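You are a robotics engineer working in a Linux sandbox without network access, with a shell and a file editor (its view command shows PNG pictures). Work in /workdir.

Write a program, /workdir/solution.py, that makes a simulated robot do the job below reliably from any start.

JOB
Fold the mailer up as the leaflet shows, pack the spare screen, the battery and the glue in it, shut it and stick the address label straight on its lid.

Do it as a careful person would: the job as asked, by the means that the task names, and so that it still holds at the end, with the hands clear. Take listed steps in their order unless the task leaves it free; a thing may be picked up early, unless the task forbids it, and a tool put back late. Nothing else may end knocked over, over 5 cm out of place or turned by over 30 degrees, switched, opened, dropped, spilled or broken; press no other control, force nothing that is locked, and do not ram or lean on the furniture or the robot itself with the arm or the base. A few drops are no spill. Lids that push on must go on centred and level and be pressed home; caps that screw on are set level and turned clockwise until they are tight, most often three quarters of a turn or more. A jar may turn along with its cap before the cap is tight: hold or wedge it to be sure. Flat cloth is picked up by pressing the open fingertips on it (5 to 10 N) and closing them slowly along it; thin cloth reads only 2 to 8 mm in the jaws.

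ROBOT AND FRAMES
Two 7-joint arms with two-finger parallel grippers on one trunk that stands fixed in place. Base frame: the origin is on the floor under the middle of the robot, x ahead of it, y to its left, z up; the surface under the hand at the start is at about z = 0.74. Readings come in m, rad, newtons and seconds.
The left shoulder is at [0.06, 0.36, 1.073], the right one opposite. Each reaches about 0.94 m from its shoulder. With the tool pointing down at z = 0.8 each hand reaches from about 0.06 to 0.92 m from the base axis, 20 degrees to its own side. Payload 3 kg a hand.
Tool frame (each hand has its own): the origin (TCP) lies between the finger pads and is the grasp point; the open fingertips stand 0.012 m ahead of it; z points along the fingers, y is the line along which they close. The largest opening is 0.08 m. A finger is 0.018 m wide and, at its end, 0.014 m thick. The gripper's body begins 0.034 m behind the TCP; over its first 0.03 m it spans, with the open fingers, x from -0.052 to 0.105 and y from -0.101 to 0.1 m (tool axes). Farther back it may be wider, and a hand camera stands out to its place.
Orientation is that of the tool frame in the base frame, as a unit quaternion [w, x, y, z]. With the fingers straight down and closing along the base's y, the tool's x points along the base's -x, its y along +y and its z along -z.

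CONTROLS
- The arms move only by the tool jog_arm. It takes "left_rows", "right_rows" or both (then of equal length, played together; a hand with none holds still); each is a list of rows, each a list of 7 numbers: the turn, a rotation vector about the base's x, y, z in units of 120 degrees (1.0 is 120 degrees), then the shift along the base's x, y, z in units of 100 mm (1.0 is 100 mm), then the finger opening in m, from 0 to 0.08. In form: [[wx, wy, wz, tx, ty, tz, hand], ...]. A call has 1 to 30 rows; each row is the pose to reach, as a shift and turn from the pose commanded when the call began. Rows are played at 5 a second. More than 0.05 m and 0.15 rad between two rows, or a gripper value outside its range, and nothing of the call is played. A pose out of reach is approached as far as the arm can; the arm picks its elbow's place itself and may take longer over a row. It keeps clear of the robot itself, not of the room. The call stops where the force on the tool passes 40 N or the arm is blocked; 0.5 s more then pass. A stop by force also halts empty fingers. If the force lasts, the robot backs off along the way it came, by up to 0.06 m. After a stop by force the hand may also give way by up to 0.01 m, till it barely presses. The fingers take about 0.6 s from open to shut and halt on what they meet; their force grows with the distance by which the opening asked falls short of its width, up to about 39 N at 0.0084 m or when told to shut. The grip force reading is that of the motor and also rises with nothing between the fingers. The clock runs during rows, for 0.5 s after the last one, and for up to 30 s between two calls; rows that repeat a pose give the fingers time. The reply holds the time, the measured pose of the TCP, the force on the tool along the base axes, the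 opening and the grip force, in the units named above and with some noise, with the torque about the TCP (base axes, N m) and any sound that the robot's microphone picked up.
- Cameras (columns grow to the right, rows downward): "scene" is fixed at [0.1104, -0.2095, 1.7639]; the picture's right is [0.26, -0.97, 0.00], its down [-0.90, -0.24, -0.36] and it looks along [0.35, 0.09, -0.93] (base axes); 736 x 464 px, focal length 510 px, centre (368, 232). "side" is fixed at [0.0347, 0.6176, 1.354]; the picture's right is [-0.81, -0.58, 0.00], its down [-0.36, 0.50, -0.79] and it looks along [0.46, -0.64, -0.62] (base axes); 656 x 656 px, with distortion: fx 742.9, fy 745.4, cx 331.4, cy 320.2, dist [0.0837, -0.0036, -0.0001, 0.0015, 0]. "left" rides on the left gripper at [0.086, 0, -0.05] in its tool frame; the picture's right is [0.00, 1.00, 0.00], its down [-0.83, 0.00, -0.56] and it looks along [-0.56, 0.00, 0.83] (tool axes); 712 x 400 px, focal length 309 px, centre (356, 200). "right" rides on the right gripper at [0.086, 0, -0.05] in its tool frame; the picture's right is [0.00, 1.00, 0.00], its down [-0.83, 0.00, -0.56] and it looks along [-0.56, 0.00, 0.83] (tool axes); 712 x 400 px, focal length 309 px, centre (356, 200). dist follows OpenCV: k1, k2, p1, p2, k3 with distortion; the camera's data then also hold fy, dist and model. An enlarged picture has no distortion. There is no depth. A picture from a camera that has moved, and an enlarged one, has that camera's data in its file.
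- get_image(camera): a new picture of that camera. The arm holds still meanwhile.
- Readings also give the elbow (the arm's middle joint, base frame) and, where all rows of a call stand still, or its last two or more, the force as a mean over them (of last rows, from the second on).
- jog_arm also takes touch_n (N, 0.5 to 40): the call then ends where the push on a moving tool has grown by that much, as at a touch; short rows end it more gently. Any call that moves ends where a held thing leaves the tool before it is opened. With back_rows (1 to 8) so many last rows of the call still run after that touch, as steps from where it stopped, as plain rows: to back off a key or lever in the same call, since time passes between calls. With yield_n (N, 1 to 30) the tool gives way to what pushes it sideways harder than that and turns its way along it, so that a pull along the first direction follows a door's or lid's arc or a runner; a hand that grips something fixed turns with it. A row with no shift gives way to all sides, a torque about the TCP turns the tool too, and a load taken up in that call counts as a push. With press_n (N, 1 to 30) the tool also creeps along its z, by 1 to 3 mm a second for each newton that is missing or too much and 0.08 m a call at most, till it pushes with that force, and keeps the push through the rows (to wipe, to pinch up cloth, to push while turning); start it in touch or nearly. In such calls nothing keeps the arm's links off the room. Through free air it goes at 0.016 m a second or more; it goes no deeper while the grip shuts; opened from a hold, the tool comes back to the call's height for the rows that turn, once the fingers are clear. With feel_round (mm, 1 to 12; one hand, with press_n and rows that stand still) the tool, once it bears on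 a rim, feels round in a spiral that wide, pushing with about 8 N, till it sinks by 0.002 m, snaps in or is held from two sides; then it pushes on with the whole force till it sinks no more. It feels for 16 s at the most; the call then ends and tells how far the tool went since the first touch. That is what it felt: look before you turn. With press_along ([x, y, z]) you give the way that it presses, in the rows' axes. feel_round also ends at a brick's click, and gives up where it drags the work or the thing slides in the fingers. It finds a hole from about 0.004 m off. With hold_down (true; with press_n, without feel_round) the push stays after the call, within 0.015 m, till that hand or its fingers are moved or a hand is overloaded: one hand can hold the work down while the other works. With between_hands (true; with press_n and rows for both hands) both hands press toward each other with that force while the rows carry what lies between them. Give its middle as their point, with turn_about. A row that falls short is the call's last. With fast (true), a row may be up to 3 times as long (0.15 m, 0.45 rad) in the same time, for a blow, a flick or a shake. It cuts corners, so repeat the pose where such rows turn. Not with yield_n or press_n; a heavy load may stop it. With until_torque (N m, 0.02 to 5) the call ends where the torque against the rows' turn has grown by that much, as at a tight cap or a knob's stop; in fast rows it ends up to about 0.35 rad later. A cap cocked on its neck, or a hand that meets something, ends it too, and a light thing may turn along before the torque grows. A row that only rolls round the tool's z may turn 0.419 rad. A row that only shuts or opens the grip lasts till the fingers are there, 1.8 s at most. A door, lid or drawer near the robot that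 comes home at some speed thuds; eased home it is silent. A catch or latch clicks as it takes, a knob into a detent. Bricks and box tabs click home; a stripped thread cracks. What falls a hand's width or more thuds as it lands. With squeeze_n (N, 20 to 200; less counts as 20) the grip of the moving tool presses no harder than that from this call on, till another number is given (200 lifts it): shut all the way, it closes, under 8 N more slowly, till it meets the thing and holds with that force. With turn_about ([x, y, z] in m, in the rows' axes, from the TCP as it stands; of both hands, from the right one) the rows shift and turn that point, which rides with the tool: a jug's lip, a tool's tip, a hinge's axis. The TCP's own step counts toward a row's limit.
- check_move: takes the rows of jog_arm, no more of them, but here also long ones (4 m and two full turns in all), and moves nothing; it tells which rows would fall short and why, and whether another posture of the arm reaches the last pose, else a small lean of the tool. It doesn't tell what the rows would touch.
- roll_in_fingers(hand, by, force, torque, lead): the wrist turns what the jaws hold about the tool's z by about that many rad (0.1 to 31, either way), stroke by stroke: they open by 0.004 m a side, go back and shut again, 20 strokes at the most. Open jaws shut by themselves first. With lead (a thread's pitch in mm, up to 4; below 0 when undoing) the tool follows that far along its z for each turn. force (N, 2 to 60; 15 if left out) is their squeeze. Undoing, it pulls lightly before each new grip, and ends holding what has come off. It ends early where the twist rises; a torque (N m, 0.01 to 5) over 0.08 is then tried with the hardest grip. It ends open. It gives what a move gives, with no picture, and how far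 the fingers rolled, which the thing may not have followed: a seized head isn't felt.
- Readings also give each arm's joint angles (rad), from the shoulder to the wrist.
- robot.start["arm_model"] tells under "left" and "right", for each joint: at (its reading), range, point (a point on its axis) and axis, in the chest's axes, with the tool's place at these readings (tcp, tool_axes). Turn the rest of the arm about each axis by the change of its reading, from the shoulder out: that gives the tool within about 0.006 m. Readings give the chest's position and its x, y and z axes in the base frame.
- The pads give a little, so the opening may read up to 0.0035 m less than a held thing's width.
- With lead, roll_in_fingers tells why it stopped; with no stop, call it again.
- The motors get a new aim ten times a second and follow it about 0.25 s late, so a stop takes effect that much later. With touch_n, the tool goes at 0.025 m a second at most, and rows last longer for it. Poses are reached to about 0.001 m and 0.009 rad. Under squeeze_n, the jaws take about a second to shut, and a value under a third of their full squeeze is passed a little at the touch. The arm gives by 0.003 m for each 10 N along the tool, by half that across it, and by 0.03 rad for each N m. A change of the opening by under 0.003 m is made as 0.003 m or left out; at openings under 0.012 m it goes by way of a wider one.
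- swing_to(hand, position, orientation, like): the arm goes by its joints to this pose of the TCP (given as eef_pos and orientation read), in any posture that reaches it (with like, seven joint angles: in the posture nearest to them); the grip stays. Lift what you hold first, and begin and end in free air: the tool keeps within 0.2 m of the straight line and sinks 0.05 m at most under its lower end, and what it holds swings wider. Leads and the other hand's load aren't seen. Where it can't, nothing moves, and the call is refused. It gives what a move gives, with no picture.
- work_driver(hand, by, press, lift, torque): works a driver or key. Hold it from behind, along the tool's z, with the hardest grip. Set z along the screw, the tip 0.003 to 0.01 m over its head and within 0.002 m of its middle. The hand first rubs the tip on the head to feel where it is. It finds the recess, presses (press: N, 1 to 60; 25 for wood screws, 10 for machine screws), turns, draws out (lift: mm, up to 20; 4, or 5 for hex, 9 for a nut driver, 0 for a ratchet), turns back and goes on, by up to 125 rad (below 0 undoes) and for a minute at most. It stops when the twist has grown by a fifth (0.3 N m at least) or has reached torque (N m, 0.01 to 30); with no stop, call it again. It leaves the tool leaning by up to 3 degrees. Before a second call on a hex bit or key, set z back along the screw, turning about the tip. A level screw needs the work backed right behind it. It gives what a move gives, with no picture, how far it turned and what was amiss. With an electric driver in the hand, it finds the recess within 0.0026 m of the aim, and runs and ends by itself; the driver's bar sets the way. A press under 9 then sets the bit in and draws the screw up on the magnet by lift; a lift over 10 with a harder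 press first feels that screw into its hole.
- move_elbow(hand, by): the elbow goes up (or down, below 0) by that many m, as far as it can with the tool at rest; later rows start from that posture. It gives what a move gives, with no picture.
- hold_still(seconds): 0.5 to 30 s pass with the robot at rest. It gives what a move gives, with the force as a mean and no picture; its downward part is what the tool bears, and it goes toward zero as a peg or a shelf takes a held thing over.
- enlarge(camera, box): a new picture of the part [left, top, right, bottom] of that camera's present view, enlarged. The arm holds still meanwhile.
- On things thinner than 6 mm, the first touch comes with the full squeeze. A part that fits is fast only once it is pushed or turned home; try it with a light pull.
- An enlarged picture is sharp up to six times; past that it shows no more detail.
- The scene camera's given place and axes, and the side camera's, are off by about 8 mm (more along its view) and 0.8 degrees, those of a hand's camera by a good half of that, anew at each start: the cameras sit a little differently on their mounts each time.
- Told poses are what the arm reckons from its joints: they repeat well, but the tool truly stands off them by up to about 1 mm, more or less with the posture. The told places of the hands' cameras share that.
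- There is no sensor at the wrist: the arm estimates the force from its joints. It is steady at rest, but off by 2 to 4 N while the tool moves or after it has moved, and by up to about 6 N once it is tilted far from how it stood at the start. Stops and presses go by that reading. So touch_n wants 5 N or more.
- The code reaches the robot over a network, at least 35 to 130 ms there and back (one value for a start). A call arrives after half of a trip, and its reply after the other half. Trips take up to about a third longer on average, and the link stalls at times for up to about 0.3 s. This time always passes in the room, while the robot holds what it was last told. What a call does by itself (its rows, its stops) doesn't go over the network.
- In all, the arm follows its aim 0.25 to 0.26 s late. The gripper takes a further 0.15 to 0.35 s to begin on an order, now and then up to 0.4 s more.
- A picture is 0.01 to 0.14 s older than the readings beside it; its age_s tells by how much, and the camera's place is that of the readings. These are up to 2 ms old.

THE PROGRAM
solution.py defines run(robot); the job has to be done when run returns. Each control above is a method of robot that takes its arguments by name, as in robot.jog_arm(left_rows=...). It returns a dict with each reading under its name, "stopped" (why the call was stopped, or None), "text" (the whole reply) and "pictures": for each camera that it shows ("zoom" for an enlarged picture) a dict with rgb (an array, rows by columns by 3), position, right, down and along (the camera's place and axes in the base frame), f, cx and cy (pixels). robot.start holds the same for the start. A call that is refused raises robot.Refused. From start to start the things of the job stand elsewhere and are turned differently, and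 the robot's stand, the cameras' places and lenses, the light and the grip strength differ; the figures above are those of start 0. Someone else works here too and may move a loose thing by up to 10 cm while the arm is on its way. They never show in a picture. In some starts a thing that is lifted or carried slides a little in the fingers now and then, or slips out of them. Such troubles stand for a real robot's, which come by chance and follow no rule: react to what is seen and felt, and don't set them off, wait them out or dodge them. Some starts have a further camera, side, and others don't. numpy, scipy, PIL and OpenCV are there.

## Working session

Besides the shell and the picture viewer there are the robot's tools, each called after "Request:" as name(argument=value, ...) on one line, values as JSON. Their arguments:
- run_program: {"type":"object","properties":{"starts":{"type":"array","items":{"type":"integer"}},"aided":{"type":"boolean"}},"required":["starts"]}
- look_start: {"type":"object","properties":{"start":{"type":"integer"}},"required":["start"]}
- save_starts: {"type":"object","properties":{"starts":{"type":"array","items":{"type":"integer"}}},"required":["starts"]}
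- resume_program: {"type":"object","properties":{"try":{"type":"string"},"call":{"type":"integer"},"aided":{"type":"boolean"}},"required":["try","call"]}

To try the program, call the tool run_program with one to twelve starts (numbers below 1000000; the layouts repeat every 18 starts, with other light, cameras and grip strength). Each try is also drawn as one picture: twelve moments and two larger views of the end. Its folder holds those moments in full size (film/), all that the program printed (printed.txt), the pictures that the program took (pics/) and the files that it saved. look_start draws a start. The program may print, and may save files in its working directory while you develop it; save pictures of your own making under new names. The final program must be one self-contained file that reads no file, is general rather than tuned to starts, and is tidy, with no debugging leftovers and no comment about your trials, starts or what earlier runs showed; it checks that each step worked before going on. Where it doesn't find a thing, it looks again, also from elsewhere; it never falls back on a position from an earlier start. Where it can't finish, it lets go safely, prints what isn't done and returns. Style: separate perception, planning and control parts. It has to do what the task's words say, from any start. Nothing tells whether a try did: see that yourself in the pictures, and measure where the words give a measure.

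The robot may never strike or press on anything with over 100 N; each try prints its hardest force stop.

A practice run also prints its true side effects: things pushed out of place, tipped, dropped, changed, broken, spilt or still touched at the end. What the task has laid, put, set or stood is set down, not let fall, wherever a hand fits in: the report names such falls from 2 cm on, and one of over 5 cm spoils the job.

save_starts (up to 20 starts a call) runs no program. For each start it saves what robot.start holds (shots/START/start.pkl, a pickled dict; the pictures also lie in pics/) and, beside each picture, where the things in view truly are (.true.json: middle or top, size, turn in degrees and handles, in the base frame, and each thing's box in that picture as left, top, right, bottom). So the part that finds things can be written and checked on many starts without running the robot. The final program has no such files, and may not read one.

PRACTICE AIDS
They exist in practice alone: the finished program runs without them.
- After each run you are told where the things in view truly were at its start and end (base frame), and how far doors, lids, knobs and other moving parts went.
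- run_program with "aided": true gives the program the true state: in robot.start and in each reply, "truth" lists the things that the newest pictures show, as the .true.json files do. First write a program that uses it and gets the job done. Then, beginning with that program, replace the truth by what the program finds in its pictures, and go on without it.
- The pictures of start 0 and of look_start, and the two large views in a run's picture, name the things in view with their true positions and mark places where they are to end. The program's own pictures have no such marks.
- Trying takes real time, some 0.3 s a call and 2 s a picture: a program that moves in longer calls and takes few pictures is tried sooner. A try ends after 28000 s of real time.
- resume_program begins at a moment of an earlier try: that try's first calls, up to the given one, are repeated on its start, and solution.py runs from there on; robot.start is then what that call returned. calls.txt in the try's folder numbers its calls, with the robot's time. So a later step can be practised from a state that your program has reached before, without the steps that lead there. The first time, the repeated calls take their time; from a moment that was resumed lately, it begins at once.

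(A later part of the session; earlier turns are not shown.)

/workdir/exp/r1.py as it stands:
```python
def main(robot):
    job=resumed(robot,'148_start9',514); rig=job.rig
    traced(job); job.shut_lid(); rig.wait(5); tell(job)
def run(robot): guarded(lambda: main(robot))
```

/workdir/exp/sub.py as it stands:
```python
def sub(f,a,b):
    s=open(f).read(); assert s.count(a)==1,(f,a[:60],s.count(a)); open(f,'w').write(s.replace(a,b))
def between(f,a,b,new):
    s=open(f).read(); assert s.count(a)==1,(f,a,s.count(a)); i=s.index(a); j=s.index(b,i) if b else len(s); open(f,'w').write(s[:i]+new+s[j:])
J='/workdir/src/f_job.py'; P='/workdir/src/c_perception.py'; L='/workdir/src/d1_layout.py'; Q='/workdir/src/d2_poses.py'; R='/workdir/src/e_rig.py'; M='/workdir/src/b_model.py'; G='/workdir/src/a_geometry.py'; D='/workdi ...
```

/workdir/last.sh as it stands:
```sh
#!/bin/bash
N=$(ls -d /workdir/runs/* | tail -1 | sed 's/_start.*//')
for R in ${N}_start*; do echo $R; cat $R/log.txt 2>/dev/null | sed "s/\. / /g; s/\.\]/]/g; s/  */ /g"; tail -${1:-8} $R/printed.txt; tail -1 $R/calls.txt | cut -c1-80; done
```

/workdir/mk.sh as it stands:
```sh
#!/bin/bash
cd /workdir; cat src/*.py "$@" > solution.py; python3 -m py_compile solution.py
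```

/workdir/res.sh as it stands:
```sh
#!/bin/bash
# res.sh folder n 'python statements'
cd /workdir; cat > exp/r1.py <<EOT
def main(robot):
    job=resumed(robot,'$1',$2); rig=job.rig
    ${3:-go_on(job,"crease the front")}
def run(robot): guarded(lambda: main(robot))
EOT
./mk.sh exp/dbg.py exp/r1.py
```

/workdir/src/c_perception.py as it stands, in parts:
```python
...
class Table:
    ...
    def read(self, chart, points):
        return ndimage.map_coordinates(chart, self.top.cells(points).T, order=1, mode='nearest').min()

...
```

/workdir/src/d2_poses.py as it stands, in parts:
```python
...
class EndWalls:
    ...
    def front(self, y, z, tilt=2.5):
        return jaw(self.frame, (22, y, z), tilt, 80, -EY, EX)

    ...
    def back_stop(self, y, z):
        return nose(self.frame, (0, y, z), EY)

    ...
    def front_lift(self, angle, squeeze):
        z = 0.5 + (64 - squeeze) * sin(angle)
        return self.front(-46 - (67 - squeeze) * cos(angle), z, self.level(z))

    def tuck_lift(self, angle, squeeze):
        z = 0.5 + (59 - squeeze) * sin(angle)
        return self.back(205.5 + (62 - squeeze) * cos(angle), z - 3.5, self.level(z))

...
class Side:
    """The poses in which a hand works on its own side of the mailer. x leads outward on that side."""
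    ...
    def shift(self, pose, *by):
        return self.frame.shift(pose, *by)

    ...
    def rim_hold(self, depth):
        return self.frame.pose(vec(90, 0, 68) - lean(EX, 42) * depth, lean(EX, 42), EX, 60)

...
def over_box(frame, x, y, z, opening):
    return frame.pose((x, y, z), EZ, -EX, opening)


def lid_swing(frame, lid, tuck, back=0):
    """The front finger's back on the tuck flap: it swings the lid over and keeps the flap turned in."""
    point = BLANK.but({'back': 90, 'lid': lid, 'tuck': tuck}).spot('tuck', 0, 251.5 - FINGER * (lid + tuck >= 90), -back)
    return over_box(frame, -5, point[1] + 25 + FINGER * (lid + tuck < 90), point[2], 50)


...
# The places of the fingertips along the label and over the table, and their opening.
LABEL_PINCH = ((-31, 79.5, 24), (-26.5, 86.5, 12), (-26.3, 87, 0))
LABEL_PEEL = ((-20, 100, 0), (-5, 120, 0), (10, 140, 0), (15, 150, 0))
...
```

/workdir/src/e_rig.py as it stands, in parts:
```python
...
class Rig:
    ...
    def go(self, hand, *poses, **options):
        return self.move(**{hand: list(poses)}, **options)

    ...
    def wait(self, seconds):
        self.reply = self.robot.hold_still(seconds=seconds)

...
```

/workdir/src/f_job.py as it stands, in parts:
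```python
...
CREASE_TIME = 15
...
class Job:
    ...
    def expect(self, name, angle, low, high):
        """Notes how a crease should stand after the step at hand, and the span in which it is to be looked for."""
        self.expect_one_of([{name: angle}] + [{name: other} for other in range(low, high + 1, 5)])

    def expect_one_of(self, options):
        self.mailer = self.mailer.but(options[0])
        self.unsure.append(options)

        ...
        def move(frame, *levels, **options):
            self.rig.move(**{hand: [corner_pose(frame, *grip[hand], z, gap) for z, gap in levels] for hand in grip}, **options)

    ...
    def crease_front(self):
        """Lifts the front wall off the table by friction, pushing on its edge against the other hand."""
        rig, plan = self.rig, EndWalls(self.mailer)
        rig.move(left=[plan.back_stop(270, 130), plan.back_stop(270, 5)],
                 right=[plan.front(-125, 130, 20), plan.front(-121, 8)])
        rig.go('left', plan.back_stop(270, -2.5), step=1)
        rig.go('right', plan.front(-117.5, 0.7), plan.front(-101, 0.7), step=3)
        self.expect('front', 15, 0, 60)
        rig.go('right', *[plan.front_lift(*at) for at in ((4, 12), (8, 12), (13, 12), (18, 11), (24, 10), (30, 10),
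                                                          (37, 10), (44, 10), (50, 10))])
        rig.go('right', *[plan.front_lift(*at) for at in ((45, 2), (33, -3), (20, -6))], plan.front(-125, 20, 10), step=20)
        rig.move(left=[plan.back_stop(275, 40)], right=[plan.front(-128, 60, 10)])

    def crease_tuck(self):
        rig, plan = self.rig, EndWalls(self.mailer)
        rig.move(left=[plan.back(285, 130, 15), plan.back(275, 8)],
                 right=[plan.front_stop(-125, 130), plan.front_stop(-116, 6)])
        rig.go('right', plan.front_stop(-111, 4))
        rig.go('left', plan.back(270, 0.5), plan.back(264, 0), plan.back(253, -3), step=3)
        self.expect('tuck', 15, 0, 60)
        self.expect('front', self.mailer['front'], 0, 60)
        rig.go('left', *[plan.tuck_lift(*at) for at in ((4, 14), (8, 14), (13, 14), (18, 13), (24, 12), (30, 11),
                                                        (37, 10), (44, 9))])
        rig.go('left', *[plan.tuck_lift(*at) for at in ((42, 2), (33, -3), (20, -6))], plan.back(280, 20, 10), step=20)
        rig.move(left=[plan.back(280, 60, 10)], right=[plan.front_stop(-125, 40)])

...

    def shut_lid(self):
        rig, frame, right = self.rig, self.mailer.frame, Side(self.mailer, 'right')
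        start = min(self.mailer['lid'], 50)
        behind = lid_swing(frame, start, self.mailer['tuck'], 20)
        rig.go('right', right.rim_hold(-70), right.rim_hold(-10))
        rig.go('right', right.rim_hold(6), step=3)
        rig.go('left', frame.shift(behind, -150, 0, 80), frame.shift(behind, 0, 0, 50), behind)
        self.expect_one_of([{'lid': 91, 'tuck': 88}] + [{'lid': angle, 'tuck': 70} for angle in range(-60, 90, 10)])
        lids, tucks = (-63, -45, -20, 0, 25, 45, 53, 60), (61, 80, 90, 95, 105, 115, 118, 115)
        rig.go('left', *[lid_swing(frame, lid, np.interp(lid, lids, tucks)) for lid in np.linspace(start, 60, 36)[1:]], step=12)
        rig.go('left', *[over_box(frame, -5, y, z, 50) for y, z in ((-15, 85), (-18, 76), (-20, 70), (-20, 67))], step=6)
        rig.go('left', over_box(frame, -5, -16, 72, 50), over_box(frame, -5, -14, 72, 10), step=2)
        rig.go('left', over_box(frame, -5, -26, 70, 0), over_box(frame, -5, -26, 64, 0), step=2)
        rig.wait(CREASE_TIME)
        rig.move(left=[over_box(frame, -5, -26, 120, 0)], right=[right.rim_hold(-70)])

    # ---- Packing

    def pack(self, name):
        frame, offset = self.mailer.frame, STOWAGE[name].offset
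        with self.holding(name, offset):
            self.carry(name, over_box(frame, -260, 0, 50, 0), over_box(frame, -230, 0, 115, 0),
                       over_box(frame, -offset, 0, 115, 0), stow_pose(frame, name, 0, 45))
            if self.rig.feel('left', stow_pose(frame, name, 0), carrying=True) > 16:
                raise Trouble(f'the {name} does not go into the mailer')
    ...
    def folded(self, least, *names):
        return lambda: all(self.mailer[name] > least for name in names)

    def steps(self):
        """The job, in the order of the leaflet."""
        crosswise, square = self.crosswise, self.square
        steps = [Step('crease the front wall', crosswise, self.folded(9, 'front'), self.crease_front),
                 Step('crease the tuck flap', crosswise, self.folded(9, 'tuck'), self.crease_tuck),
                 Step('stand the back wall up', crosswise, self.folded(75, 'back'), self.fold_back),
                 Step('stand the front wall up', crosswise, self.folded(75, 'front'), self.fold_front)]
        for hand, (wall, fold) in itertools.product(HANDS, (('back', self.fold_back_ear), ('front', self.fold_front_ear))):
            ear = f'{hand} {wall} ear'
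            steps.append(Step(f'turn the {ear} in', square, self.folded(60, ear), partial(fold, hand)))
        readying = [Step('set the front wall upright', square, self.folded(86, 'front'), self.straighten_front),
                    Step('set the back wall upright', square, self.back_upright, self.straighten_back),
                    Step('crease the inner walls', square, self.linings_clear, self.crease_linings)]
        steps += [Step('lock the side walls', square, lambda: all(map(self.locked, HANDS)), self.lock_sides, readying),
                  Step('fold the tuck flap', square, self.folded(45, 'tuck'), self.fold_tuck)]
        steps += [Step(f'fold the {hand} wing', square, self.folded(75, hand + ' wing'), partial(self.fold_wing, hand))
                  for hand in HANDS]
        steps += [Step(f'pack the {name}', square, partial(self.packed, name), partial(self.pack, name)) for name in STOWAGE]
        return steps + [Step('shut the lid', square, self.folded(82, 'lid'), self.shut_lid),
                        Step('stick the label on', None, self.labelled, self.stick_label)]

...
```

Request:
resume_program(try="148_start5", call=516, aided=true)

```text
start 5: the program ran to its end; ended at 1145 s after 1 calls; force stops 0; side effects: order label is still touched; picture: runs/151_start5/film.png
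truly, at the start (base frame, m): mailer middle [0.67, -0.112, 0.741], turned 68.0 degrees; spare screen middle [0.399, 0.184, 0.748], turned -177.0 degrees; mailer inside top [0.666, -0.111, 0.743], turned 68.0 degrees; battery middle [0.572, 0.224, 0.748], turned 61.0 degrees; glue middle [0.724, 0.252, 0.749], turned 98.0 degrees; address label middle [0.578, -0.385, 0.815], turned -112.0 degrees; label feeder middle [0.616, -0.401, 0.777], turned -112.0 degrees; mailer left wall top middle [0.611, -0.258, 0.741], turned to -0.0 degrees (shut 90.0, open 0.0); mailer left inner wall middle [0.598, -0.29, 0.741], turned to -0.0 degrees (shut 90.0, open 0.0); mailer left outer wall middle [0.624, -0.224, 0.741], turned to -0.0 degrees (shut 90.0, open 0.0); mailer left front ear middle [0.704, -0.241, 0.741], turned to -0.0 degrees (shut 90.0, open 0.0); mailer right inner wall middle [0.742, 0.065, 0.741], turned to -0.0 degrees (shut 90.0, open 0.0); mailer right lid wing middle [0.559, 0.041, 0.741], turned to 0.0 degrees (shut 90.0, open 0.0); mailer left back ear middle [0.556, -0.181, 0.741], turned to 0.0 degrees (shut 90.0, open 0.0); mailer right back ear middle [0.636, 0.016, 0.741], turned to 0.0 degrees (shut 90.0, open 0.0); mailer right wall top middle [0.729, 0.033, 0.741], turned to -0.0 degrees (shut 90.0, open 0.0)
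truly, at the end (base frame, m): mailer middle [0.481, 0.03, 0.741], turned -88.0 degrees; address label middle [0.579, -0.386, 0.812], turned -112.0 degrees; label feeder middle [0.616, -0.401, 0.777], turned -112.0 degrees; mailer left wall top middle [0.477, 0.115, 0.807], turned to 88.4 degrees (shut 90.0, open 0.0); mailer right wall top middle [0.485, -0.055, 0.807], turned to 89.6 degrees (shut 90.0, open 0.0); mailer right outer wall middle [0.485, -0.058, 0.774], turned to 89.6 degrees (shut 90.0, open 0.0); mailer right inner wall middle [0.484, -0.051, 0.775], turned to 89.8 degrees (shut 90.0, open 0.0); mailer right lid wing middle [0.486, -0.045, 0.781], turned to 92.9 degrees (shut 90.0, open 0.0); mailer left outer wall middle [0.477, 0.119, 0.774], turned to 89.6 degrees (shut 90.0, open 0.0); mailer left lid wing middle [0.48, 0.105, 0.781], turned to 95.3 degrees (shut 90.0, open 0.0); mailer left inner wall middle [0.478, 0.112, 0.775], turned to 90.9 degrees (shut 90.0, open 0.0); mailer lid middle [0.481, 0.03, 0.804], turned to 91.5 degrees (shut 90.0, open 0.0); mailer front wall middle [0.432, 0.028, 0.774], turned to 89.2 degrees (shut 90.0, open 0.0); mailer tuck flap middle [0.435, 0.028, 0.773], turned to 88.1 degrees (shut 90.0, open 0.0); mailer back wall middle [0.529, 0.032, 0.774], turned to 91.2 degrees (shut 90.0, open 0.0)
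truly, parts that move: mailer left wall top turns from 90 (shut) to 0 (open) degrees: -0 at the start, -0 to 88.4 on the way, 88.4 at the end; mailer left inner wall turns from 90 (shut) to 0 (open) degrees: -0 at the start, -0 to 90.9 on the way, 90.9 at the end; mailer left outer wall turns from 90 (shut) to 0 (open) degrees: -0 at the start, -0 to 89.6 on the way, 89.6 at the end; mailer left front ear turns from 90 (shut) to 0 (open) degrees: -0 at the start, -0 to -0 on the way, -0 at the end; mailer right inner wall turns from 90 (shut) to 0 (open) degrees: -0 at the start, -0 to 89.8 on the way, 89.8 at the end; mailer right lid wing turns from 90 (shut) to 0 (open) degrees: 0 at the start, 0 to 92.9 on the way, 92.9 at the end; mailer left back ear turns from 90 (shut) to 0 (open) degrees: 0 at the start, 0 to 0 on the way, 0 at the end; mailer right back ear turns from 90 (shut) to 0 (open) degrees: 0 at the start, 0 to 0 on the way, 0 at the end
```

```bash
cd /workdir; ./last.sh 3 | cut -c1-450
```

```text
/workdir/runs/151_start5
{'name': 'address label', 'centre': [0.579, -0.386, 0.812], 'size': [0.06, 0.085, 0.0], 'yaw': -112.0, 'tilt': 3, 'foot_top_z': [0.807, 0.817]} [0.5455, -0.3793, 0.8341] [0.172, 0.682, 0.584, 0.406] 0.0119 [1.417, -1.354, -1.995, 2.47, -2.691, 0.433, -3.1] [-0.1, 1.5, -0.8]
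517 1144.8 s enlarge
```

View /workdir/runs/151_start5/a.png

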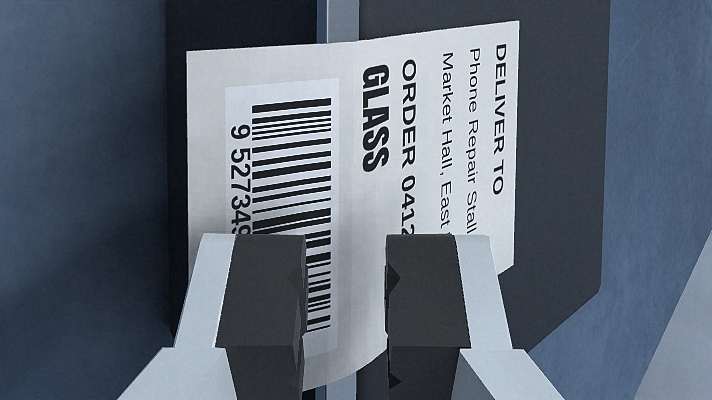

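```bash
cd /workdir; cat > /tmp/e.py <<'EOF'
exec(open('exp/sub.py').read())
sub(Q,"LABEL_PINCH = ((-31, 79.5, 24), (-26.5, 86.5, 12), (-26.3, 87, 0))","LABEL_PINCH = ((-35, 75.5, 28), (-29.5, 81, 28), (-26.5, 86.5, 12), (-26.3, 87, 0))")
between(J,"    def shut_lid(self):","    # ---- Packing",'''    def swing_lid_over(self):
        """Keeps the tuck flap turned in on the way, till it is down behind the front wall."""
        rig, frame = self.rig, self.mailer.frame
        start = min(self.mailer['lid'], 50)
        behind = lid_swing(frame, start, self.mailer['tuck'], 20)
        rig.go('left', frame.shift(behind, -150, 0, 80), frame.shift(behind, 0, 0, 50), behind)
        lids, tucks = (-63, -45, -20, 0, 25, 45, 53, 60), (61, 80, 90, 95, 105, 115, 118, 115)
        rig.go('left', *[lid_swing(frame, lid, np.interp(lid, lids, tucks)) for lid in np.linspace(start, 60, 36)[1:]], step=12)
        rig.go('left', *[over_box(frame, -5, y, z, 50) for y, z in ((-15, 85), (-18, 76), (-20, 70), (-20, 67))], step=6)
        rig.wait(CREASE_TIME)
        rig.go('left', over_box(frame, -5, -22, 80, 50), over_box(frame, -5, -22, 125, 50), step=10)

    def shut_lid(self):
        rig, frame, right = self.rig, self.mailer.frame, Side(self.mailer, 'right')
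        rig.go('right', right.rim_hold(-70), right.rim_hold(-10))
        rig.go('right', right.rim_hold(6), step=3)
        tucked_in = self.mailer['lid'] > 62
        self.unsure.append([{'lid': lid, 'tuck': 178 - lid if lid > 62 else 70} for lid in (*range(-60, 61, 10), *range(66, 91, 4))])
        if not tucked_in:
            self.swing_lid_over()
        self.expect_one_of([{'lid': 91, 'tuck': 88}])
        rig.go('left', over_box(frame, -5, -26, 125, 0))
        rig.go('left', over_box(frame, -5, -26, 95, 0), over_box(frame, -5, -26, 70, 0), step=5)
        rig.go('left', over_box(frame, -5, -26, 62.5, 0), step=2)
        rig.wait(CREASE_TIME)
        rig.move(left=[over_box(frame, -5, -26, 120, 0)], right=[right.rim_hold(-70)])

''')
sub(J,"""        tucked_in = self.mailer['lid'] > 62
        self.unsure.append([{'lid': lid, 'tuck': 178 - lid if lid > 62 else 70} for lid in (*range(-60, 61, 10), *range(66, 91, 4))])
        if not tucked_in:
            self.swing_lid_over()
        self.expect_one_of([{'lid': 91, 'tuck': 88}])
""","""        before = self.mailer
        self.expect_one_of([{'lid': lid, 'tuck': 178 - lid if lid > 62 else 70} for lid in (*range(90, 62, -4), *range(-60, 61, 10))])
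        if before['lid'] < 62:
            self.swing_lid_over(min(before['lid'], 50), before['tuck'])
""")
sub(J,'''    def swing_lid_over(self):''','''    def swing_lid_over(self, start, tuck):''')
sub(J,"""        start = min(self.mailer['lid'], 50)
        behind = lid_swing(frame, start, self.mailer['tuck'], 20)
""","""        behind = lid_swing(frame, start, tuck, 20)
""")
sub(J,"self.folded(82, 'lid')","self.folded(84, 'lid')")
sub(J,"rig.go('left', plan.back_stop(270, -2.5), step=1)","rig.go('left', plan.back_stop(270, 0.3), step=1.5)")
EOF
python3 /tmp/e.py; ./res.sh 148_start5 107 "traced(job); job.crease_front(); job.look()"
```

```text
(no output)
```

Request:
resume_program(try="148_start5", call=107, aided=true)

```text
start 5: the program ran to its end; ended at 197 s after 17 calls; force stops 0; side effects: none; picture: runs/152_start5/film.png
truly, at the start (base frame, m): mailer middle [0.67, -0.112, 0.741], turned 68.0 degrees; spare screen middle [0.399, 0.184, 0.748], turned -177.0 degrees; mailer inside top [0.666, -0.111, 0.743], turned 68.0 degrees; battery middle [0.572, 0.224, 0.748], turned 61.0 degrees; glue middle [0.724, 0.252, 0.749], turned 98.0 degrees; address label middle [0.578, -0.385, 0.815], turned -112.0 degrees; label feeder middle [0.616, -0.401, 0.777], turned -112.0 degrees; mailer left wall top middle [0.611, -0.258, 0.741], turned to -0.0 degrees (shut 90.0, open 0.0); mailer left inner wall middle [0.598, -0.29, 0.741], turned to -0.0 degrees (shut 90.0, open 0.0); mailer left outer wall middle [0.624, -0.224, 0.741], turned to -0.0 degrees (shut 90.0, open 0.0); mailer left front ear middle [0.704, -0.241, 0.741], turned to -0.0 degrees (shut 90.0, open 0.0); mailer right inner wall middle [0.742, 0.065, 0.741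], turned to -0.0 degrees (shut 90.0, open 0.0); mailer right lid wing middle [0.559, 0.041, 0.741], turned to 0.0 degrees (shut 90.0, open 0.0); mailer left back ear middle [0.556, -0.181, 0.741], turned to 0.0 degrees (shut 90.0, open 0.0); mailer right back ear middle [0.636, 0.016, 0.741], turned to 0.0 degrees (shut 90.0, open 0.0); mailer right wall top middle [0.729, 0.033, 0.741], turned to -0.0 degrees (shut 90.0, open 0.0)
truly, at the end (base frame, m): mailer middle [0.536, -0.019, 0.742], turned 3.0 degrees; spare screen middle [0.399, 0.515, 0.748], turned 89.0 degrees; mailer inside top [0.536, -0.015, 0.743], turned 3.0 degrees; battery middle [0.604, 0.42, 0.748], turned 179.0 degrees; glue middle [0.724, 0.252, 0.749], turned 98.0 degrees; address label middle [0.578, -0.385, 0.815], turned -112.0 degrees; mailer tuck flap middle [0.523, 0.218, 0.742], turned to -0.0 degrees (shut 90.0, open 0.0); mailer left lid wing middle [0.427, 0.136, 0.742], turned to 0.0 degrees (shut 90.0, open 0.0); mailer lid middle [0.527, 0.142, 0.742], turned to 0.1 degrees (shut 90.0, open 0.0); label feeder middle [0.616, -0.401, 0.777], turned -112.0 degrees; mailer left front ear middle [0.435, -0.105, 0.747], turned to 0.1 degrees (shut 90.0, open 0.0); mailer front wall middle [0.541, -0.1, 0.748], turned to 10.9 degrees (shut 90.0, open 0.0); mailer right lid wing middle [0.628, 0.147, 0.742], turned to 0.0 degrees (shut 90.0, open 0.0); mailer left back ear middle [0.426, 0.055, 0.742], turned to 0.0 degrees (shut 90.0, open 0.0); mailer back wall middle [0.532, 0.062, 0.742], turned to -0.1 degrees (shut 90.0, open 0.0); mailer left outer wall middle [0.415, -0.026, 0.742], turned to 0.0 degrees (shut 90.0, open 0.0)
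truly, parts that move: mailer left wall top turns from 90 (shut) to 0 (open) degrees: -0 at the start, -0 to 0.1 on the way, 0.1 at the end; mailer left inner wall turns from 90 (shut) to 0 (open) degrees: -0 at the start, -0 to -0 on the way, -0 at the end; mailer left outer wall turns from 90 (shut) to 0 (open) degrees: -0 at the start, -0 to -0 on the way, 0 at the end; mailer left front ear turns from 90 (shut) to 0 (open) degrees: -0 at the start, -0 to 0.2 on the way, 0.1 at the end; mailer right inner wall turns from 90 (shut) to 0 (open) degrees: -0 at the start, -0 to -0 on the way, -0 at the end; mailer right lid wing turns from 90 (shut) to 0 (open) degrees: 0 at the start, 0 to 0.2 on the way, 0 at the end; mailer left back ear turns from 90 (shut) to 0 (open) degrees: 0 at the start, 0 to 0 on the way, 0 at the end; mailer right back ear turns from 90 (shut) to 0 (open) degrees: 0 at the start, 0 to 0.1 on the way, 0.1 at the end
```

```bash
cd /workdir; ./last.sh 3 | cut -c1-250; ./res.sh 148_start2 138 "traced(job); job.crease_front(); job.look()"
```

```text
/workdir/runs/152_start5
#108 crease_front
#109 l[ 0 278 5] r[-22 -81 10] box[-1 -0 2]y-1t0 
#110 l[ 0 278 0] box[-1 -0 2]y-1t0 
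#111 r[-22 -61 2] le[-0 4 0]F[ 0 11 2]o60.2g0 re[ 0 -5 -0]F[ -0 -12 2]o80.0g0 box[-0 7 2]y-1t0 
#112 r[-22 -43 35] box[-1 3 2]y-1t0 F=11 
#113 r[-22 -86 27] box[-1 3 2]y-1t0 F=11 
#114 l[ -0 283 40] r[-22 -89 67] box[-1 3 2]y-1t0 F=11 
#115 l[ -0 283 280] r[-22 -89 280] box[-1 3 2]y-1t0 F=11 
#118 l[-121 193 300] r[-121 -143 300] box[-1 3 2]y-1t0 F=11 
#121 l[ 98 207 300] r[ 98 -157 300] box[-1 3 2]y-1t0 F=11 
#124 l[ 69 294 330] r[-103 -245 330] box[-2 -0 2]y-1t0 F=11 
#124 look 538,-19,4 s0.97 err 2,0,1 F=11(11) |F12
124 197.0 s jog_arm
```

Request:
resume_program(try="148_start2", call=138, aided=true)

```text
start 2: the program ran to its end; ended at 244 s after 17 calls; force stops 0; side effects: none; picture: runs/153_start2/film.png
truly, at the start (base frame, m): mailer middle [0.545, -0.087, 0.741], turned -106.0 degrees; spare screen middle [0.489, 0.268, 0.748], turned -91.0 degrees; mailer inside top [0.549, -0.088, 0.743], turned -106.0 degrees; battery middle [0.759, 0.155, 0.748], turned 168.0 degrees; glue middle [0.662, 0.393, 0.749], turned 37.0 degrees; address label middle [0.553, -0.402, 0.815], turned -57.0 degrees; mailer right wall top middle [0.502, -0.238, 0.741], turned to -0.0 degrees (shut 90.0, open 0.0); mailer right outer wall middle [0.512, -0.203, 0.741], turned to -0.0 degrees (shut 90.0, open 0.0); mailer right inner wall middle [0.493, -0.271, 0.741], turned to -0.0 degrees (shut 90.0, open 0.0); mailer right back ear middle [0.593, -0.211, 0.741], turned to 0.0 degrees (shut 90.0, open 0.0); label feeder middle [0.587, -0.379, 0.777], turned -57.0 degrees; mailer right front ear middle [0.439, -0.167, 0.741], turned to -0.0 degrees (shut 90.0, open 0.0); mailer right lid wing middle [0.672, -0.228, 0.741], turned to 0.0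 degrees (shut 90.0, open 0.0); mailer back wall middle [0.624, -0.109, 0.741], turned to -0.0 degrees (shut 90.0, open 0.0); mailer front wall middle [0.467, -0.065, 0.741], turned to 0.0 degrees (shut 90.0, open 0.0); mailer lid middle [0.7, -0.131, 0.741], turned to -0.0 degrees (shut 90.0, open 0.0)
truly, at the end (base frame, m): mailer middle [0.637, -0.022, 0.742], turned 2.0 degrees; spare screen middle [0.546, 0.52, 0.748], turned 0.0 degrees; mailer inside top [0.637, -0.018, 0.743], turned 2.0 degrees; battery middle [0.766, 0.54, 0.748], turned 179.0 degrees; glue middle [0.662, 0.393, 0.749], turned 37.0 degrees; address label middle [0.553, -0.402, 0.815], turned -57.0 degrees; label feeder middle [0.587, -0.379, 0.777], turned -57.0 degrees; mailer left lid wing middle [0.53, 0.134, 0.742], turned to 0.0 degrees (shut 90.0, open 0.0); mailer left front ear middle [0.534, -0.106, 0.748], turned to 0.0 degrees (shut 90.0, open 0.0); mailer tuck flap middle [0.627, 0.215, 0.742], turned to -0.0 degrees (shut 90.0, open 0.0); mailer lid middle [0.631, 0.139, 0.742], turned to 0.0 degrees (shut 90.0, open 0.0); mailer left back ear middle [0.528, 0.053, 0.742], turned to 0.1 degrees (shut 90.0, open 0.0); mailer left inner wall middle [0.446, -0.03, 0.742], turned to -0.0 degrees (shut 90.0, open 0.0); mailer left wall top middle [0.481, -0.029, 0.742], turned to 0.1 degrees (shut 90.0, open 0.0); mailer front wall middle [0.641, -0.102, 0.749], turned to 12.9 degrees (shut 90.0, open 0.0); mailer left outer wall middle [0.516, -0.027, 0.742], turned to 0.0 degrees (shut 90.0, open 0.0)
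truly, parts that move: mailer right wall top turns from 90 (shut) to 0 (open) degrees: -0 at the start, -0 to 0.3 on the way, 0.3 at the end; mailer right outer wall turns from 90 (shut) to 0 (open) degrees: -0 at the start, -0 to 0.2 on the way, -0 at the end; mailer right inner wall turns from 90 (shut) to 0 (open) degrees: -0 at the start, -0 to -0 on the way, -0 at the end; mailer right back ear turns from 90 (shut) to 0 (open) degrees: 0 at the start, 0 to 0 on the way, 0 at the end; mailer right front ear turns from 90 (shut) to 0 (open) degrees: -0 at the start, -0 to 0.2 on the way, 0 at the end; mailer right lid wing turns from 90 (shut) to 0 (open) degrees: 0 at the start, 0 to 0 on the way, 0 at the end; mailer back wall turns from 90 (shut) to 0 (open) degrees: -0 at the start, -0 to -0 on the way, -0 at the end; mailer front wall turns from 90 (shut) to 0 (open) degrees: 0 at the start, 0 to 12.9 on the way, 12.9 at the end
```

```bash
cd /workdir; ./last.sh 3 | cut -c1-250; grep -A4 crease_front runs/148_start2/log.txt | cut -c1-200
```

```text
/workdir/runs/153_start2
#139 crease_front
#140 l[ 0 278 5] r[-22 -81 10] box[-1 -1 2]y-1t0 
#141 l[ 0 278 0] box[-1 -1 2]y-1t0 
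#142 r[-22 -61 2] le[0 4 0]F[-1 9 1]o60.0g0 re[ 1 -6 -0]F[ 2 -12 2]o80.0g1 box[-1 6 2]y-1t0 
#143 r[-22 -43 35] box[-1 1 2]y-1t0 F=13 
#144 r[-22 -86 27] box[-1 1 2]y-1t0 F=13 
#145 l[ 0 284 40] r[-22 -89 67] box[-1 1 2]y-1t0 F=13 
#146 l[ 0 284 280] r[-22 -89 280] box[-1 1 2]y-1t0 F=13 
#149 l[-81 196 300] r[-155 -143 300] box[-1 1 2]y-1t0 F=13 
#152 l[139 207 300] r[ 65 -153 300] box[-1 1 2]y-1t0 F=13 
#155 l[175 299 330] r[-199 -241 330] box[-1 -1 2]y-1t0 F=13 
#155 look 638,-21,3 s0.96 err 1,1,1 F=12(13) |F12
155 244.2 s jog_arm
#138 crease_front
  #142 STOP stopped in row 9 (left hand): the force on the tool passed its limit at 40 N (the readings are from after the stop); the commanded
#156 look 639,-19,3 s0.96 err 1,1,-0 F=1(2) |F13
#156 crease_front
#172 look 639,-14,3 s0.96 err 1,2,-0 F=17(18) |F15
#172 crease_tuck
#188 look 638,-11,3 s0.96 err 1,2,0 F=17(18) T=12(10) |F21
#188 fold_back
```

```bash
cd /workdir; cat > /tmp/e.py <<'EOF'
exec(open('exp/sub.py').read())
between(J,"        rig.go('left', plan.back_stop(270, 0.3), step=1.5)","        rig.go('right', *[plan.front_lift(*at) for at in ((45, 2)","""        rig.move(left=[plan.back_stop(270, 0.3), plan.back_stop(265, 0.3)], right=[plan.front(-117.5, 0.7)], step=1.5)
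        rig.go('right', plan.front(-101, 0.7), step=3)
        self.expect('front', 15, 0, 60)
        rig.go('right', *[plan.front_lift(angle, 12 - angle / 25) for angle in range(2, 51, 2)])
""")
EOF
python3 /tmp/e.py; ./res.sh 148_start5 107 "stepwise(job); job.crease_front()"
```

```text
(no output)
```

Request:
resume_program(try="148_start5", call=107, aided=true)

```text
start 5: the program ran to its end; ended at 203 s after 36 calls; force stops 0; side effects: none; picture: runs/154_start5/film.png
truly, at the start (base frame, m): mailer middle [0.67, -0.112, 0.741], turned 68.0 degrees; spare screen middle [0.399, 0.184, 0.748], turned -177.0 degrees; mailer inside top [0.666, -0.111, 0.743], turned 68.0 degrees; battery middle [0.572, 0.224, 0.748], turned 61.0 degrees; glue middle [0.724, 0.252, 0.749], turned 98.0 degrees; address label middle [0.578, -0.385, 0.815], turned -112.0 degrees; label feeder middle [0.616, -0.401, 0.777], turned -112.0 degrees; mailer left wall top middle [0.611, -0.258, 0.741], turned to -0.0 degrees (shut 90.0, open 0.0); mailer left inner wall middle [0.598, -0.29, 0.741], turned to -0.0 degrees (shut 90.0, open 0.0); mailer left outer wall middle [0.624, -0.224, 0.741], turned to -0.0 degrees (shut 90.0, open 0.0); mailer left front ear middle [0.704, -0.241, 0.741], turned to -0.0 degrees (shut 90.0, open 0.0); mailer right inner wall middle [0.742, 0.065, 0.741], turned to -0.0 degrees (shut 90.0, open 0.0); mailer right lid wing middle [0.559, 0.041, 0.741], turned to 0.0 degrees (shut 90.0, open 0.0); mailer left back ear middle [0.556, -0.181, 0.741], turned to 0.0 degrees (shut 90.0, open 0.0); mailer right back ear middle [0.636, 0.016, 0.741], turned to 0.0 degrees (shut 90.0, open 0.0); mailer right wall top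 middle [0.729, 0.033, 0.741], turned to -0.0 degrees (shut 90.0, open 0.0)
truly, at the end (base frame, m): mailer middle [0.535, -0.024, 0.742], turned 3.0 degrees; spare screen middle [0.399, 0.515, 0.748], turned 89.0 degrees; mailer inside top [0.535, -0.02, 0.743], turned 3.0 degrees; battery middle [0.604, 0.42, 0.748], turned 179.0 degrees; glue middle [0.724, 0.252, 0.749], turned 98.0 degrees; address label middle [0.578, -0.385, 0.815], turned -112.0 degrees; mailer tuck flap middle [0.522, 0.213, 0.742], turned to -0.0 degrees (shut 90.0, open 0.0); mailer front wall middle [0.54, -0.104, 0.75], turned to 15.0 degrees (shut 90.0, open 0.0); mailer left front ear middle [0.433, -0.109, 0.75], turned to 0.1 degrees (shut 90.0, open 0.0); mailer lid middle [0.527, 0.137, 0.742], turned to 0.0 degrees (shut 90.0, open 0.0); mailer right front ear middle [0.646, -0.097, 0.75], turned to 0.1 degrees (shut 90.0, open 0.0); mailer left outer wall middle [0.414, -0.031, 0.742], turned to -0.0 degrees (shut 90.0, open 0.0); mailer left lid wing middle [0.426, 0.131, 0.742], turned to 0.0 degrees (shut 90.0, open 0.0); mailer right lid wing middle [0.627, 0.142, 0.742], turned to 0.0 degrees (shut 90.0, open 0.0); mailer left wall top middle [0.379, -0.033, 0.742], turned to 0.1 degrees (shut 90.0, open 0.0); mailer right outer wall middle [0.656, -0.018, 0.742], turned to -0.0 degrees (shut 90.0, open 0.0)
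truly, parts that move: mailer left wall top turns from 90 (shut) to 0 (open) degrees: -0 at the start, -0 to 0.1 on the way, 0.1 at the end; mailer left inner wall turns from 90 (shut) to 0 (open) degrees: -0 at the start, -0 to -0 on the way, -0 at the end; mailer left outer wall turns from 90 (shut) to 0 (open) degrees: -0 at the start, -0 to -0 on the way, -0 at the end; mailer left front ear turns from 90 (shut) to 0 (open) degrees: -0 at the start, -0 to 0.1 on the way, 0.1 at the end; mailer right inner wall turns from 90 (shut) to 0 (open) degrees: -0 at the start, -0 to -0 on the way, -0 at the end; mailer right lid wing turns from 90 (shut) to 0 (open) degrees: 0 at the start, 0 to 0 on the way, 0 at the end; mailer left back ear turns from 90 (shut) to 0 (open) degrees: 0 at the start, 0 to 0 on the way, 0 at the end; mailer right back ear turns from 90 (shut) to 0 (open) degrees: 0 at the start, 0 to 0 on the way, 0 at the end
```

```bash
cd /workdir; ./last.sh 3 | cut -c1-250 | awk 'NR<8 || NR%2==0'; ./res.sh 148_start2 138 "traced(job); job.crease_front()"
```

```text
/workdir/runs/154_start5
#108 crease_front
#109 l[ 0 278 130] r[-22 -87 144] F~-34 box[-1 -0 2]y-1t0 
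#110 l[ 0 278 5] r[-22 -81 10] F~-34 box[-1 -0 2]y-1t0 
#111 l[ 0 278 0] r[-22 -78 2] F~-34 box[-1 -0 2]y-1t0 
#112 l[ 0 274 0] r[-22 -78 2] F~-34 box[-1 -2 1]y-1t0 
#113 r[-22 -61 2] F~-34 le[0 6 0]F[ 1 15 2]o60.2g0 re[-1 -8 0]F[ -1 -18 1]o80.0g1 box[-2 4 2]y-1t0 
#114 r[-22 -61 3] F~-34 le[0 7 0]F[ 1 17 2]o60.2g0 re[ 0 -8 0]F[ -1 -18 2]o80.0g0 box[-1 5 1]y-1t0 F=2 
#116 r[-22 -61 5] F~-31 le[0 7 0]F[ 1 17 3]o60.2g0 re[ 1 -7 0]F[ -0 -18 0]o80.0g0 box[-1 5 1]y-1t0 F=4 
#118 r[-22 -61 7] F~-27 le[0 7 0]F[ 1 17 3]o60.2g0 re[ 0 -8 0]F[ -0 -16 0]o80.0g0 box[-1 5 2]y-1t0 F=7 
#120 r[-22 -60 9] F~-25 le[0 7 0]F[ 1 16 2]o60.2g0 re[ 0 -7 -0]F[ -1 -16 1]o80.0g0 box[-1 5 2]y-1t0 F=11 
#122 r[-22 -59 11] F~-21 le[0 7 0]F[ 1 19 3]o60.2g0 re[-0 -7 0]F[ -1 -17 2]o80.0g0 box[-1 5 2]y-1t0 F=14 
#124 r[-22 -58 13] F~-18 le[0 7 0]F[ 1 17 3]o60.2g0 re[ 0 -8 0]F[ -1 -17 2]o80.0g0 box[-1 5 2]y-1t1 F=16 
#126 r[-22 -57 17] F~-14 le[0 7 0]F[ 1 18 3]o60.2g0 re[ 0 -9 -1]F[ -1 -18 1]o80.0g0 box[-1 5 3]y-1t1 F=16 
#128 r[-22 -55 20] F~-11 le[0 7 0]F[ 1 18 3]o60.2g0 re[-0 -8 -0]F[ -2 -18 2]o80.0g0 box[-1 5 1]y-1t0 F=24 
#130 r[-22 -53 23] F~-7 le[0 7 0]F[ 1 18 3]o60.2g0 re[ 0 -8 0]F[ -2 -18 4]o80.0g0 box[-1 5 1]y-1t0 F=27 
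#132 r[-22 -51 27] F~-3 le[0 7 0]F[ 1 18 2]o60.2g0 re[ 0 -8 1]F[ -2 -18 4]o80.0g0 box[-1 5 1]y-1t0 F=31 
#134 r[-22 -49 29] F~1 le[0 7 0]F[ 1 18 3]o60.2g0 re[ 1 -8 2]F[ -2 -19 7]o80.0g1 box[-1 5 1]y-1t0 F=36 
#136 r[-22 -46 32] F~4 le[0 7 0]F[ 1 18 2]o60.2g0 re[ 0 -8 2]F[ -2 -20 9]o80.0g0 box[-1 5 1]y-1t0 F=39 
#138 r[-22 -43 35] F~-20 box[-2 -2 2]y-1t0 F=15 
#140 r[-22 -65 30] F~-20 box[-2 -2 2]y-1t0 F=15 
#142 r[-22 -86 27] F~-20 box[-2 -2 2]y-1t0 F=15 
143 202.6 s jog_arm
```

Request:
resume_program(try="148_start2", call=138, aided=true)

```text
start 2: the program ran to its end; ended at 230 s after 7 calls; force stops 0; side effects: none; picture: runs/155_start2/film.png
truly, at the start (base frame, m): mailer middle [0.545, -0.087, 0.741], turned -106.0 degrees; spare screen middle [0.489, 0.268, 0.748], turned -91.0 degrees; mailer inside top [0.549, -0.088, 0.743], turned -106.0 degrees; battery middle [0.759, 0.155, 0.748], turned 168.0 degrees; glue middle [0.662, 0.393, 0.749], turned 37.0 degrees; address label middle [0.553, -0.402, 0.815], turned -57.0 degrees; mailer right wall top middle [0.502, -0.238, 0.741], turned to -0.0 degrees (shut 90.0, open 0.0); mailer right outer wall middle [0.512, -0.203, 0.741], turned to -0.0 degrees (shut 90.0, open 0.0); mailer right inner wall middle [0.493, -0.271, 0.741], turned to -0.0 degrees (shut 90.0, open 0.0); mailer right back ear middle [0.593, -0.211, 0.741], turned to 0.0 degrees (shut 90.0, open 0.0); label feeder middle [0.587, -0.379, 0.777], turned -57.0 degrees; mailer right front ear middle [0.439, -0.167, 0.741], turned to -0.0 degrees (shut 90.0, open 0.0); mailer right lid wing middle [0.672, -0.228, 0.741], turned to 0.0 degrees (shut 90.0, open 0.0); mailer back wall middle [0.624, -0.109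, 0.741], turned to -0.0 degrees (shut 90.0, open 0.0); mailer front wall middle [0.467, -0.065, 0.741], turned to 0.0 degrees (shut 90.0, open 0.0); mailer lid middle [0.7, -0.131, 0.741], turned to -0.0 degrees (shut 90.0, open 0.0)
truly, at the end (base frame, m): mailer middle [0.638, -0.027, 0.742], turned 3.0 degrees; spare screen middle [0.546, 0.52, 0.748], turned 0.0 degrees; mailer inside top [0.638, -0.023, 0.743], turned 3.0 degrees; battery middle [0.766, 0.54, 0.748], turned 179.0 degrees; glue middle [0.662, 0.393, 0.749], turned 37.0 degrees; address label middle [0.553, -0.402, 0.815], turned -57.0 degrees; mailer tuck flap middle [0.627, 0.21, 0.742], turned to -0.1 degrees (shut 90.0, open 0.0); mailer front wall middle [0.641, -0.107, 0.751], turned to 16.5 degrees (shut 90.0, open 0.0); mailer left front ear middle [0.535, -0.11, 0.75], turned to 0.0 degrees (shut 90.0, open 0.0); mailer lid middle [0.631, 0.134, 0.742], turned to 0.0 degrees (shut 90.0, open 0.0); mailer right front ear middle [0.748, -0.101, 0.75], turned to 0.0 degrees (shut 90.0, open 0.0); mailer left outer wall middle [0.517, -0.032, 0.742], turned to 0.0 degrees (shut 90.0, open 0.0); mailer right lid wing middle [0.731, 0.138, 0.742], turned to 0.0 degrees (shut 90.0, open 0.0); mailer left lid wing middle [0.53, 0.129, 0.742], turned to 0.0 degrees (shut 90.0, open 0.0); mailer left wall top middle [0.481, -0.034, 0.742], turned to 0.1 degrees (shut 90.0, open 0.0); mailer right outer wall middle [0.759, -0.022, 0.742], turned to -0.0 degrees (shut 90.0, open 0.0)
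truly, parts that move: mailer right wall top turns from 90 (shut) to 0 (open) degrees: -0 at the start, -0 to -0 on the way, -0 at the end; mailer right outer wall turns from 90 (shut) to 0 (open) degrees: -0 at the start, -0 to -0 on the way, -0 at the end; mailer right inner wall turns from 90 (shut) to 0 (open) degrees: -0 at the start, -0 to -0 on the way, -0 at the end; mailer right back ear turns from 90 (shut) to 0 (open) degrees: 0 at the start, 0 to 0 on the way, 0 at the end; mailer right front ear turns from 90 (shut) to 0 (open) degrees: -0 at the start, -0 to -0 on the way, 0 at the end; mailer right lid wing turns from 90 (shut) to 0 (open) degrees: 0 at the start, 0 to 0 on the way, 0 at the end; mailer back wall turns from 90 (shut) to 0 (open) degrees: -0 at the start, -0 to -0 on the way, 0 at the end; mailer front wall turns from 90 (shut) to 0 (open) degrees: 0 at the start, 0 to 43.3 on the way, 16.5 at the end
```

```bash
cd /workdir; ./last.sh 3 | cut -c1-250
```

```text
/workdir/runs/155_start2
#139 crease_front
#140 l[ 0 278 5] r[-22 -81 10] box[-1 -1 2]y-1t0 
#141 l[ -0 274 0] r[-22 -78 2] box[-1 -3 1]y-1t0 
#142 r[-22 -61 2] le[1 6 0]F[-1 14 1]o60.0g0 re[ 1 -9 -0]F[ 0 -15 3]o80.0g1 box[-0 4 2]y0t0 
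#143 r[-22 -43 35] le[1 8 0]F[-1 17 1]o60.0g0 re[ 1 -8 3]F[ -1 -16 8]o80.0g1 box[-0 6 1]y0t0 F=43 
#144 r[-22 -86 27] box[-1 -4 2]y0t0 F=16 
#145 l[ 0 284 40] r[-22 -89 67] box[-1 -4 2]y0t0 F=16 
145 230.4 s jog_arm
```

```bash
cd /workdir; cat > /tmp/e.py <<'EOF'
exec(open('exp/sub.py').read())
sub(J,"""rig.go('right', plan.front(-101, 0.7), step=3)""","""rig.go('right', plan.front(-102.5, 0.7), step=3)""")
sub(J,"plan.front_lift(angle, 12 - angle / 25) for angle in range(2, 51, 2)","plan.front_lift(angle, 10.5 - angle / 25) for angle in range(2, 49, 2)")
between(J,"        rig.go('left', *[plan.tuck_lift(*at) for at in ((4, 14)","        rig.go('left', *[plan.tuck_lift(*at) for at in ((42, 2)","""        rig.go('left', *[plan.tuck_lift(angle, 14.5 - angle / 9) for angle in range(2, 45, 2)])
""")
EOF
python3 /tmp/e.py; ./res.sh 148_start8 336 "traced(job); job.lock_sides()"
```

```text
(no output)
```

Request:
resume_program(try="148_start8", call=336, aided=true)

```text
start 8: the program ran to its end; ended at 734 s after 6 calls; force stops 2, the hardest at 40 N; side effects: order mailer right side is still touched; order mailer right inner is still touched; order mailer left inner is still touched; order mailer right roll is still touched; picture: runs/156_start8/film.png
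truly, at the start (base frame, m): mailer middle [0.467, -0.15, 0.741], turned -29.0 degrees; spare screen middle [0.279, 0.196, 0.748], turned 94.0 degrees; mailer inside top [0.469, -0.147, 0.743], turned -29.0 degrees; battery middle [0.417, 0.206, 0.748], turned 31.0 degrees; glue middle [0.527, 0.197, 0.749], turned -110.0 degrees; address label middle [0.402, -0.449, 0.815], turned -104.0 degrees; mailer right front ear middle [0.522, -0.271, 0.741], turned to -0.0 degrees (shut 90.0, open 0.0); mailer front wall middle [0.428, -0.222, 0.741], turned to 0.0 degrees (shut 90.0, open 0.0); mailer right outer wall middle [0.573, -0.208, 0.741], turned to -0.0 degrees (shut 90.0, open 0.0); mailer tuck flap middle [0.58, 0.058, 0.741], turned to -0.0 degrees (shut 90.0, open 0.0); sealed ampelvo carton middle [0.817, 0.335, 0.791], turned -92.0 degrees; mailer right wall top middle [0.604, -0.225, 0.741], turned to -0.0 degrees (shut 90.0, open 0.0); mailer right inner wall middle [0.635, -0.242, 0.741], turned to -0.0 degrees (shut 90.0, open 0.0); mailer right back ear middle [0.598, -0.131, 0.741], turned to 0.0 degrees (shut 90.0, open 0.0); mailer back wall middle [0.506, -0.079, 0.741], turned to -0.0 degrees (shut 90.0, open 0.0); label feeder middle [0.442, -0.459, 0.777], turned -104.0 degrees
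truly, at the end (base frame, m): mailer middle [0.41, 0.017, 0.741], turned -90.0 degrees; spare screen middle [0.381, 0.48, 0.748], turned 180.0 degrees; mailer inside top [0.414, 0.017, 0.743], turned -90.0 degrees; battery middle [0.542, 0.42, 0.748], turned -180.0 degrees; glue middle [0.64, 0.237, 0.749], turned -90.0 degrees; address label middle [0.402, -0.449, 0.815], turned -104.0 degrees; mailer right front ear middle [0.383, -0.068, 0.772], turned to 89.7 degrees (shut 90.0, open 0.0); mailer right inner wall middle [0.41, -0.058, 0.78], turned to 115.2 degrees (shut 90.0, open 0.0); mailer left wall top middle [0.409, 0.113, 0.81], turned to 4.7 degrees (shut 90.0, open 0.0); mailer right outer wall middle [0.41, -0.071, 0.774], turned to 90.0 degrees (shut 90.0, open 0.0); mailer left inner wall middle [0.409, 0.086, 0.829], turned to 61.9 degrees (shut 90.0, open 0.0); mailer right wall top middle [0.41, -0.068, 0.809], turned to 50.9 degrees (shut 90.0, open 0.0); mailer left outer wall middle [0.409, 0.109, 0.774], turned to 83.5 degrees (shut 90.0, open 0.0); mailer left front ear middle [0.382, 0.103, 0.772], turned to 88.9 degrees (shut 90.0, open 0.0); mailer right back ear middle [0.439, -0.067, 0.773], turned to 89.5 degrees (shut 90.0, open 0.0); mailer left back ear middle [0.438, 0.103, 0.773], turned to 88.7 degrees (shut 90.0, open 0.0)
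truly, parts that move: mailer right front ear turns from 90 (shut) to 0 (open) degrees: -0 at the start, -46.3 to 154.5 on the way, 89.7 at the end; mailer front wall turns from 90 (shut) to 0 (open) degrees: 0 at the start, 0 to 151.1 on the way, 90.7 at the end; mailer right outer wall turns from 90 (shut) to 0 (open) degrees: -0 at the start, -0.1 to 90.4 on the way, 90 at the end; mailer tuck flap turns from 90 (shut) to 0 (open) degrees: -0 at the start, -0 to 34.7 on the way, 13.6 at the end; mailer right wall top turns from 90 (shut) to 0 (open) degrees: -0 at the start, -1 to 59.4 on the way, 50.9 at the end; mailer right inner wall turns from 90 (shut) to 0 (open) degrees: -0 at the start, -0 to 120.1 on the way, 115.2 at the end; mailer right back ear turns from 90 (shut) to 0 (open) degrees: 0 at the start, -43.1 to 147.9 on the way, 89.5 at the end; mailer back wall turns from 90 (shut) to 0 (open) degrees: -0 at the start, -0 to 151.9 on the way, 88.1 at the end
```

```bash
cd /workdir; ./last.sh 3 | cut -c1-250 | sed 's/ [LR][bf]e=[0-9]*//g; s/ 85 -16//'
```

```text
/workdir/runs/156_start8
#337 lock_sides
#337 raise_sides
#338 l[238 -16 8] r[238 -16 8] box[ 0 -1 2]y-0t0 Liw=29 Riw=29 
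#339 l[ 74 -16 65] r[ 74 -16 65] box[-1 0 1]y1t0 Liw=73 Riw=74 Ltop=6 Rtop=6 Row=88 Low=89 
#340 l[ 77 -16 70] box[-1 0 1]y1t0 Liw=57 Riw=74 Ltop=4 Rtop=6 Row=88 Low=89 
#340 press_lining_home right
#341 r[ 25] re[2 1 6]F[ 7 -2 20]o8.9g17 box[1 0 1]y-0t0 Liw=59 Riw=120 Ltop=4 Rtop=59 Row=90 Low=86 
 #342 STOP stopped in row 1 (right hand): the force on the tool passed its limit at 40 N (the readings are from after the stop); the commande
#342 r[ 24] box[5 0 1]y-0t0 Liw=62 Riw=115 Ltop=5 Rtop=51 Row=90 Low=84 
TROUBLE a move was cut short: stopped in row 1 (right hand): the force on the tool passed its limit at 40 N
342 734.4 s jog_arm
```

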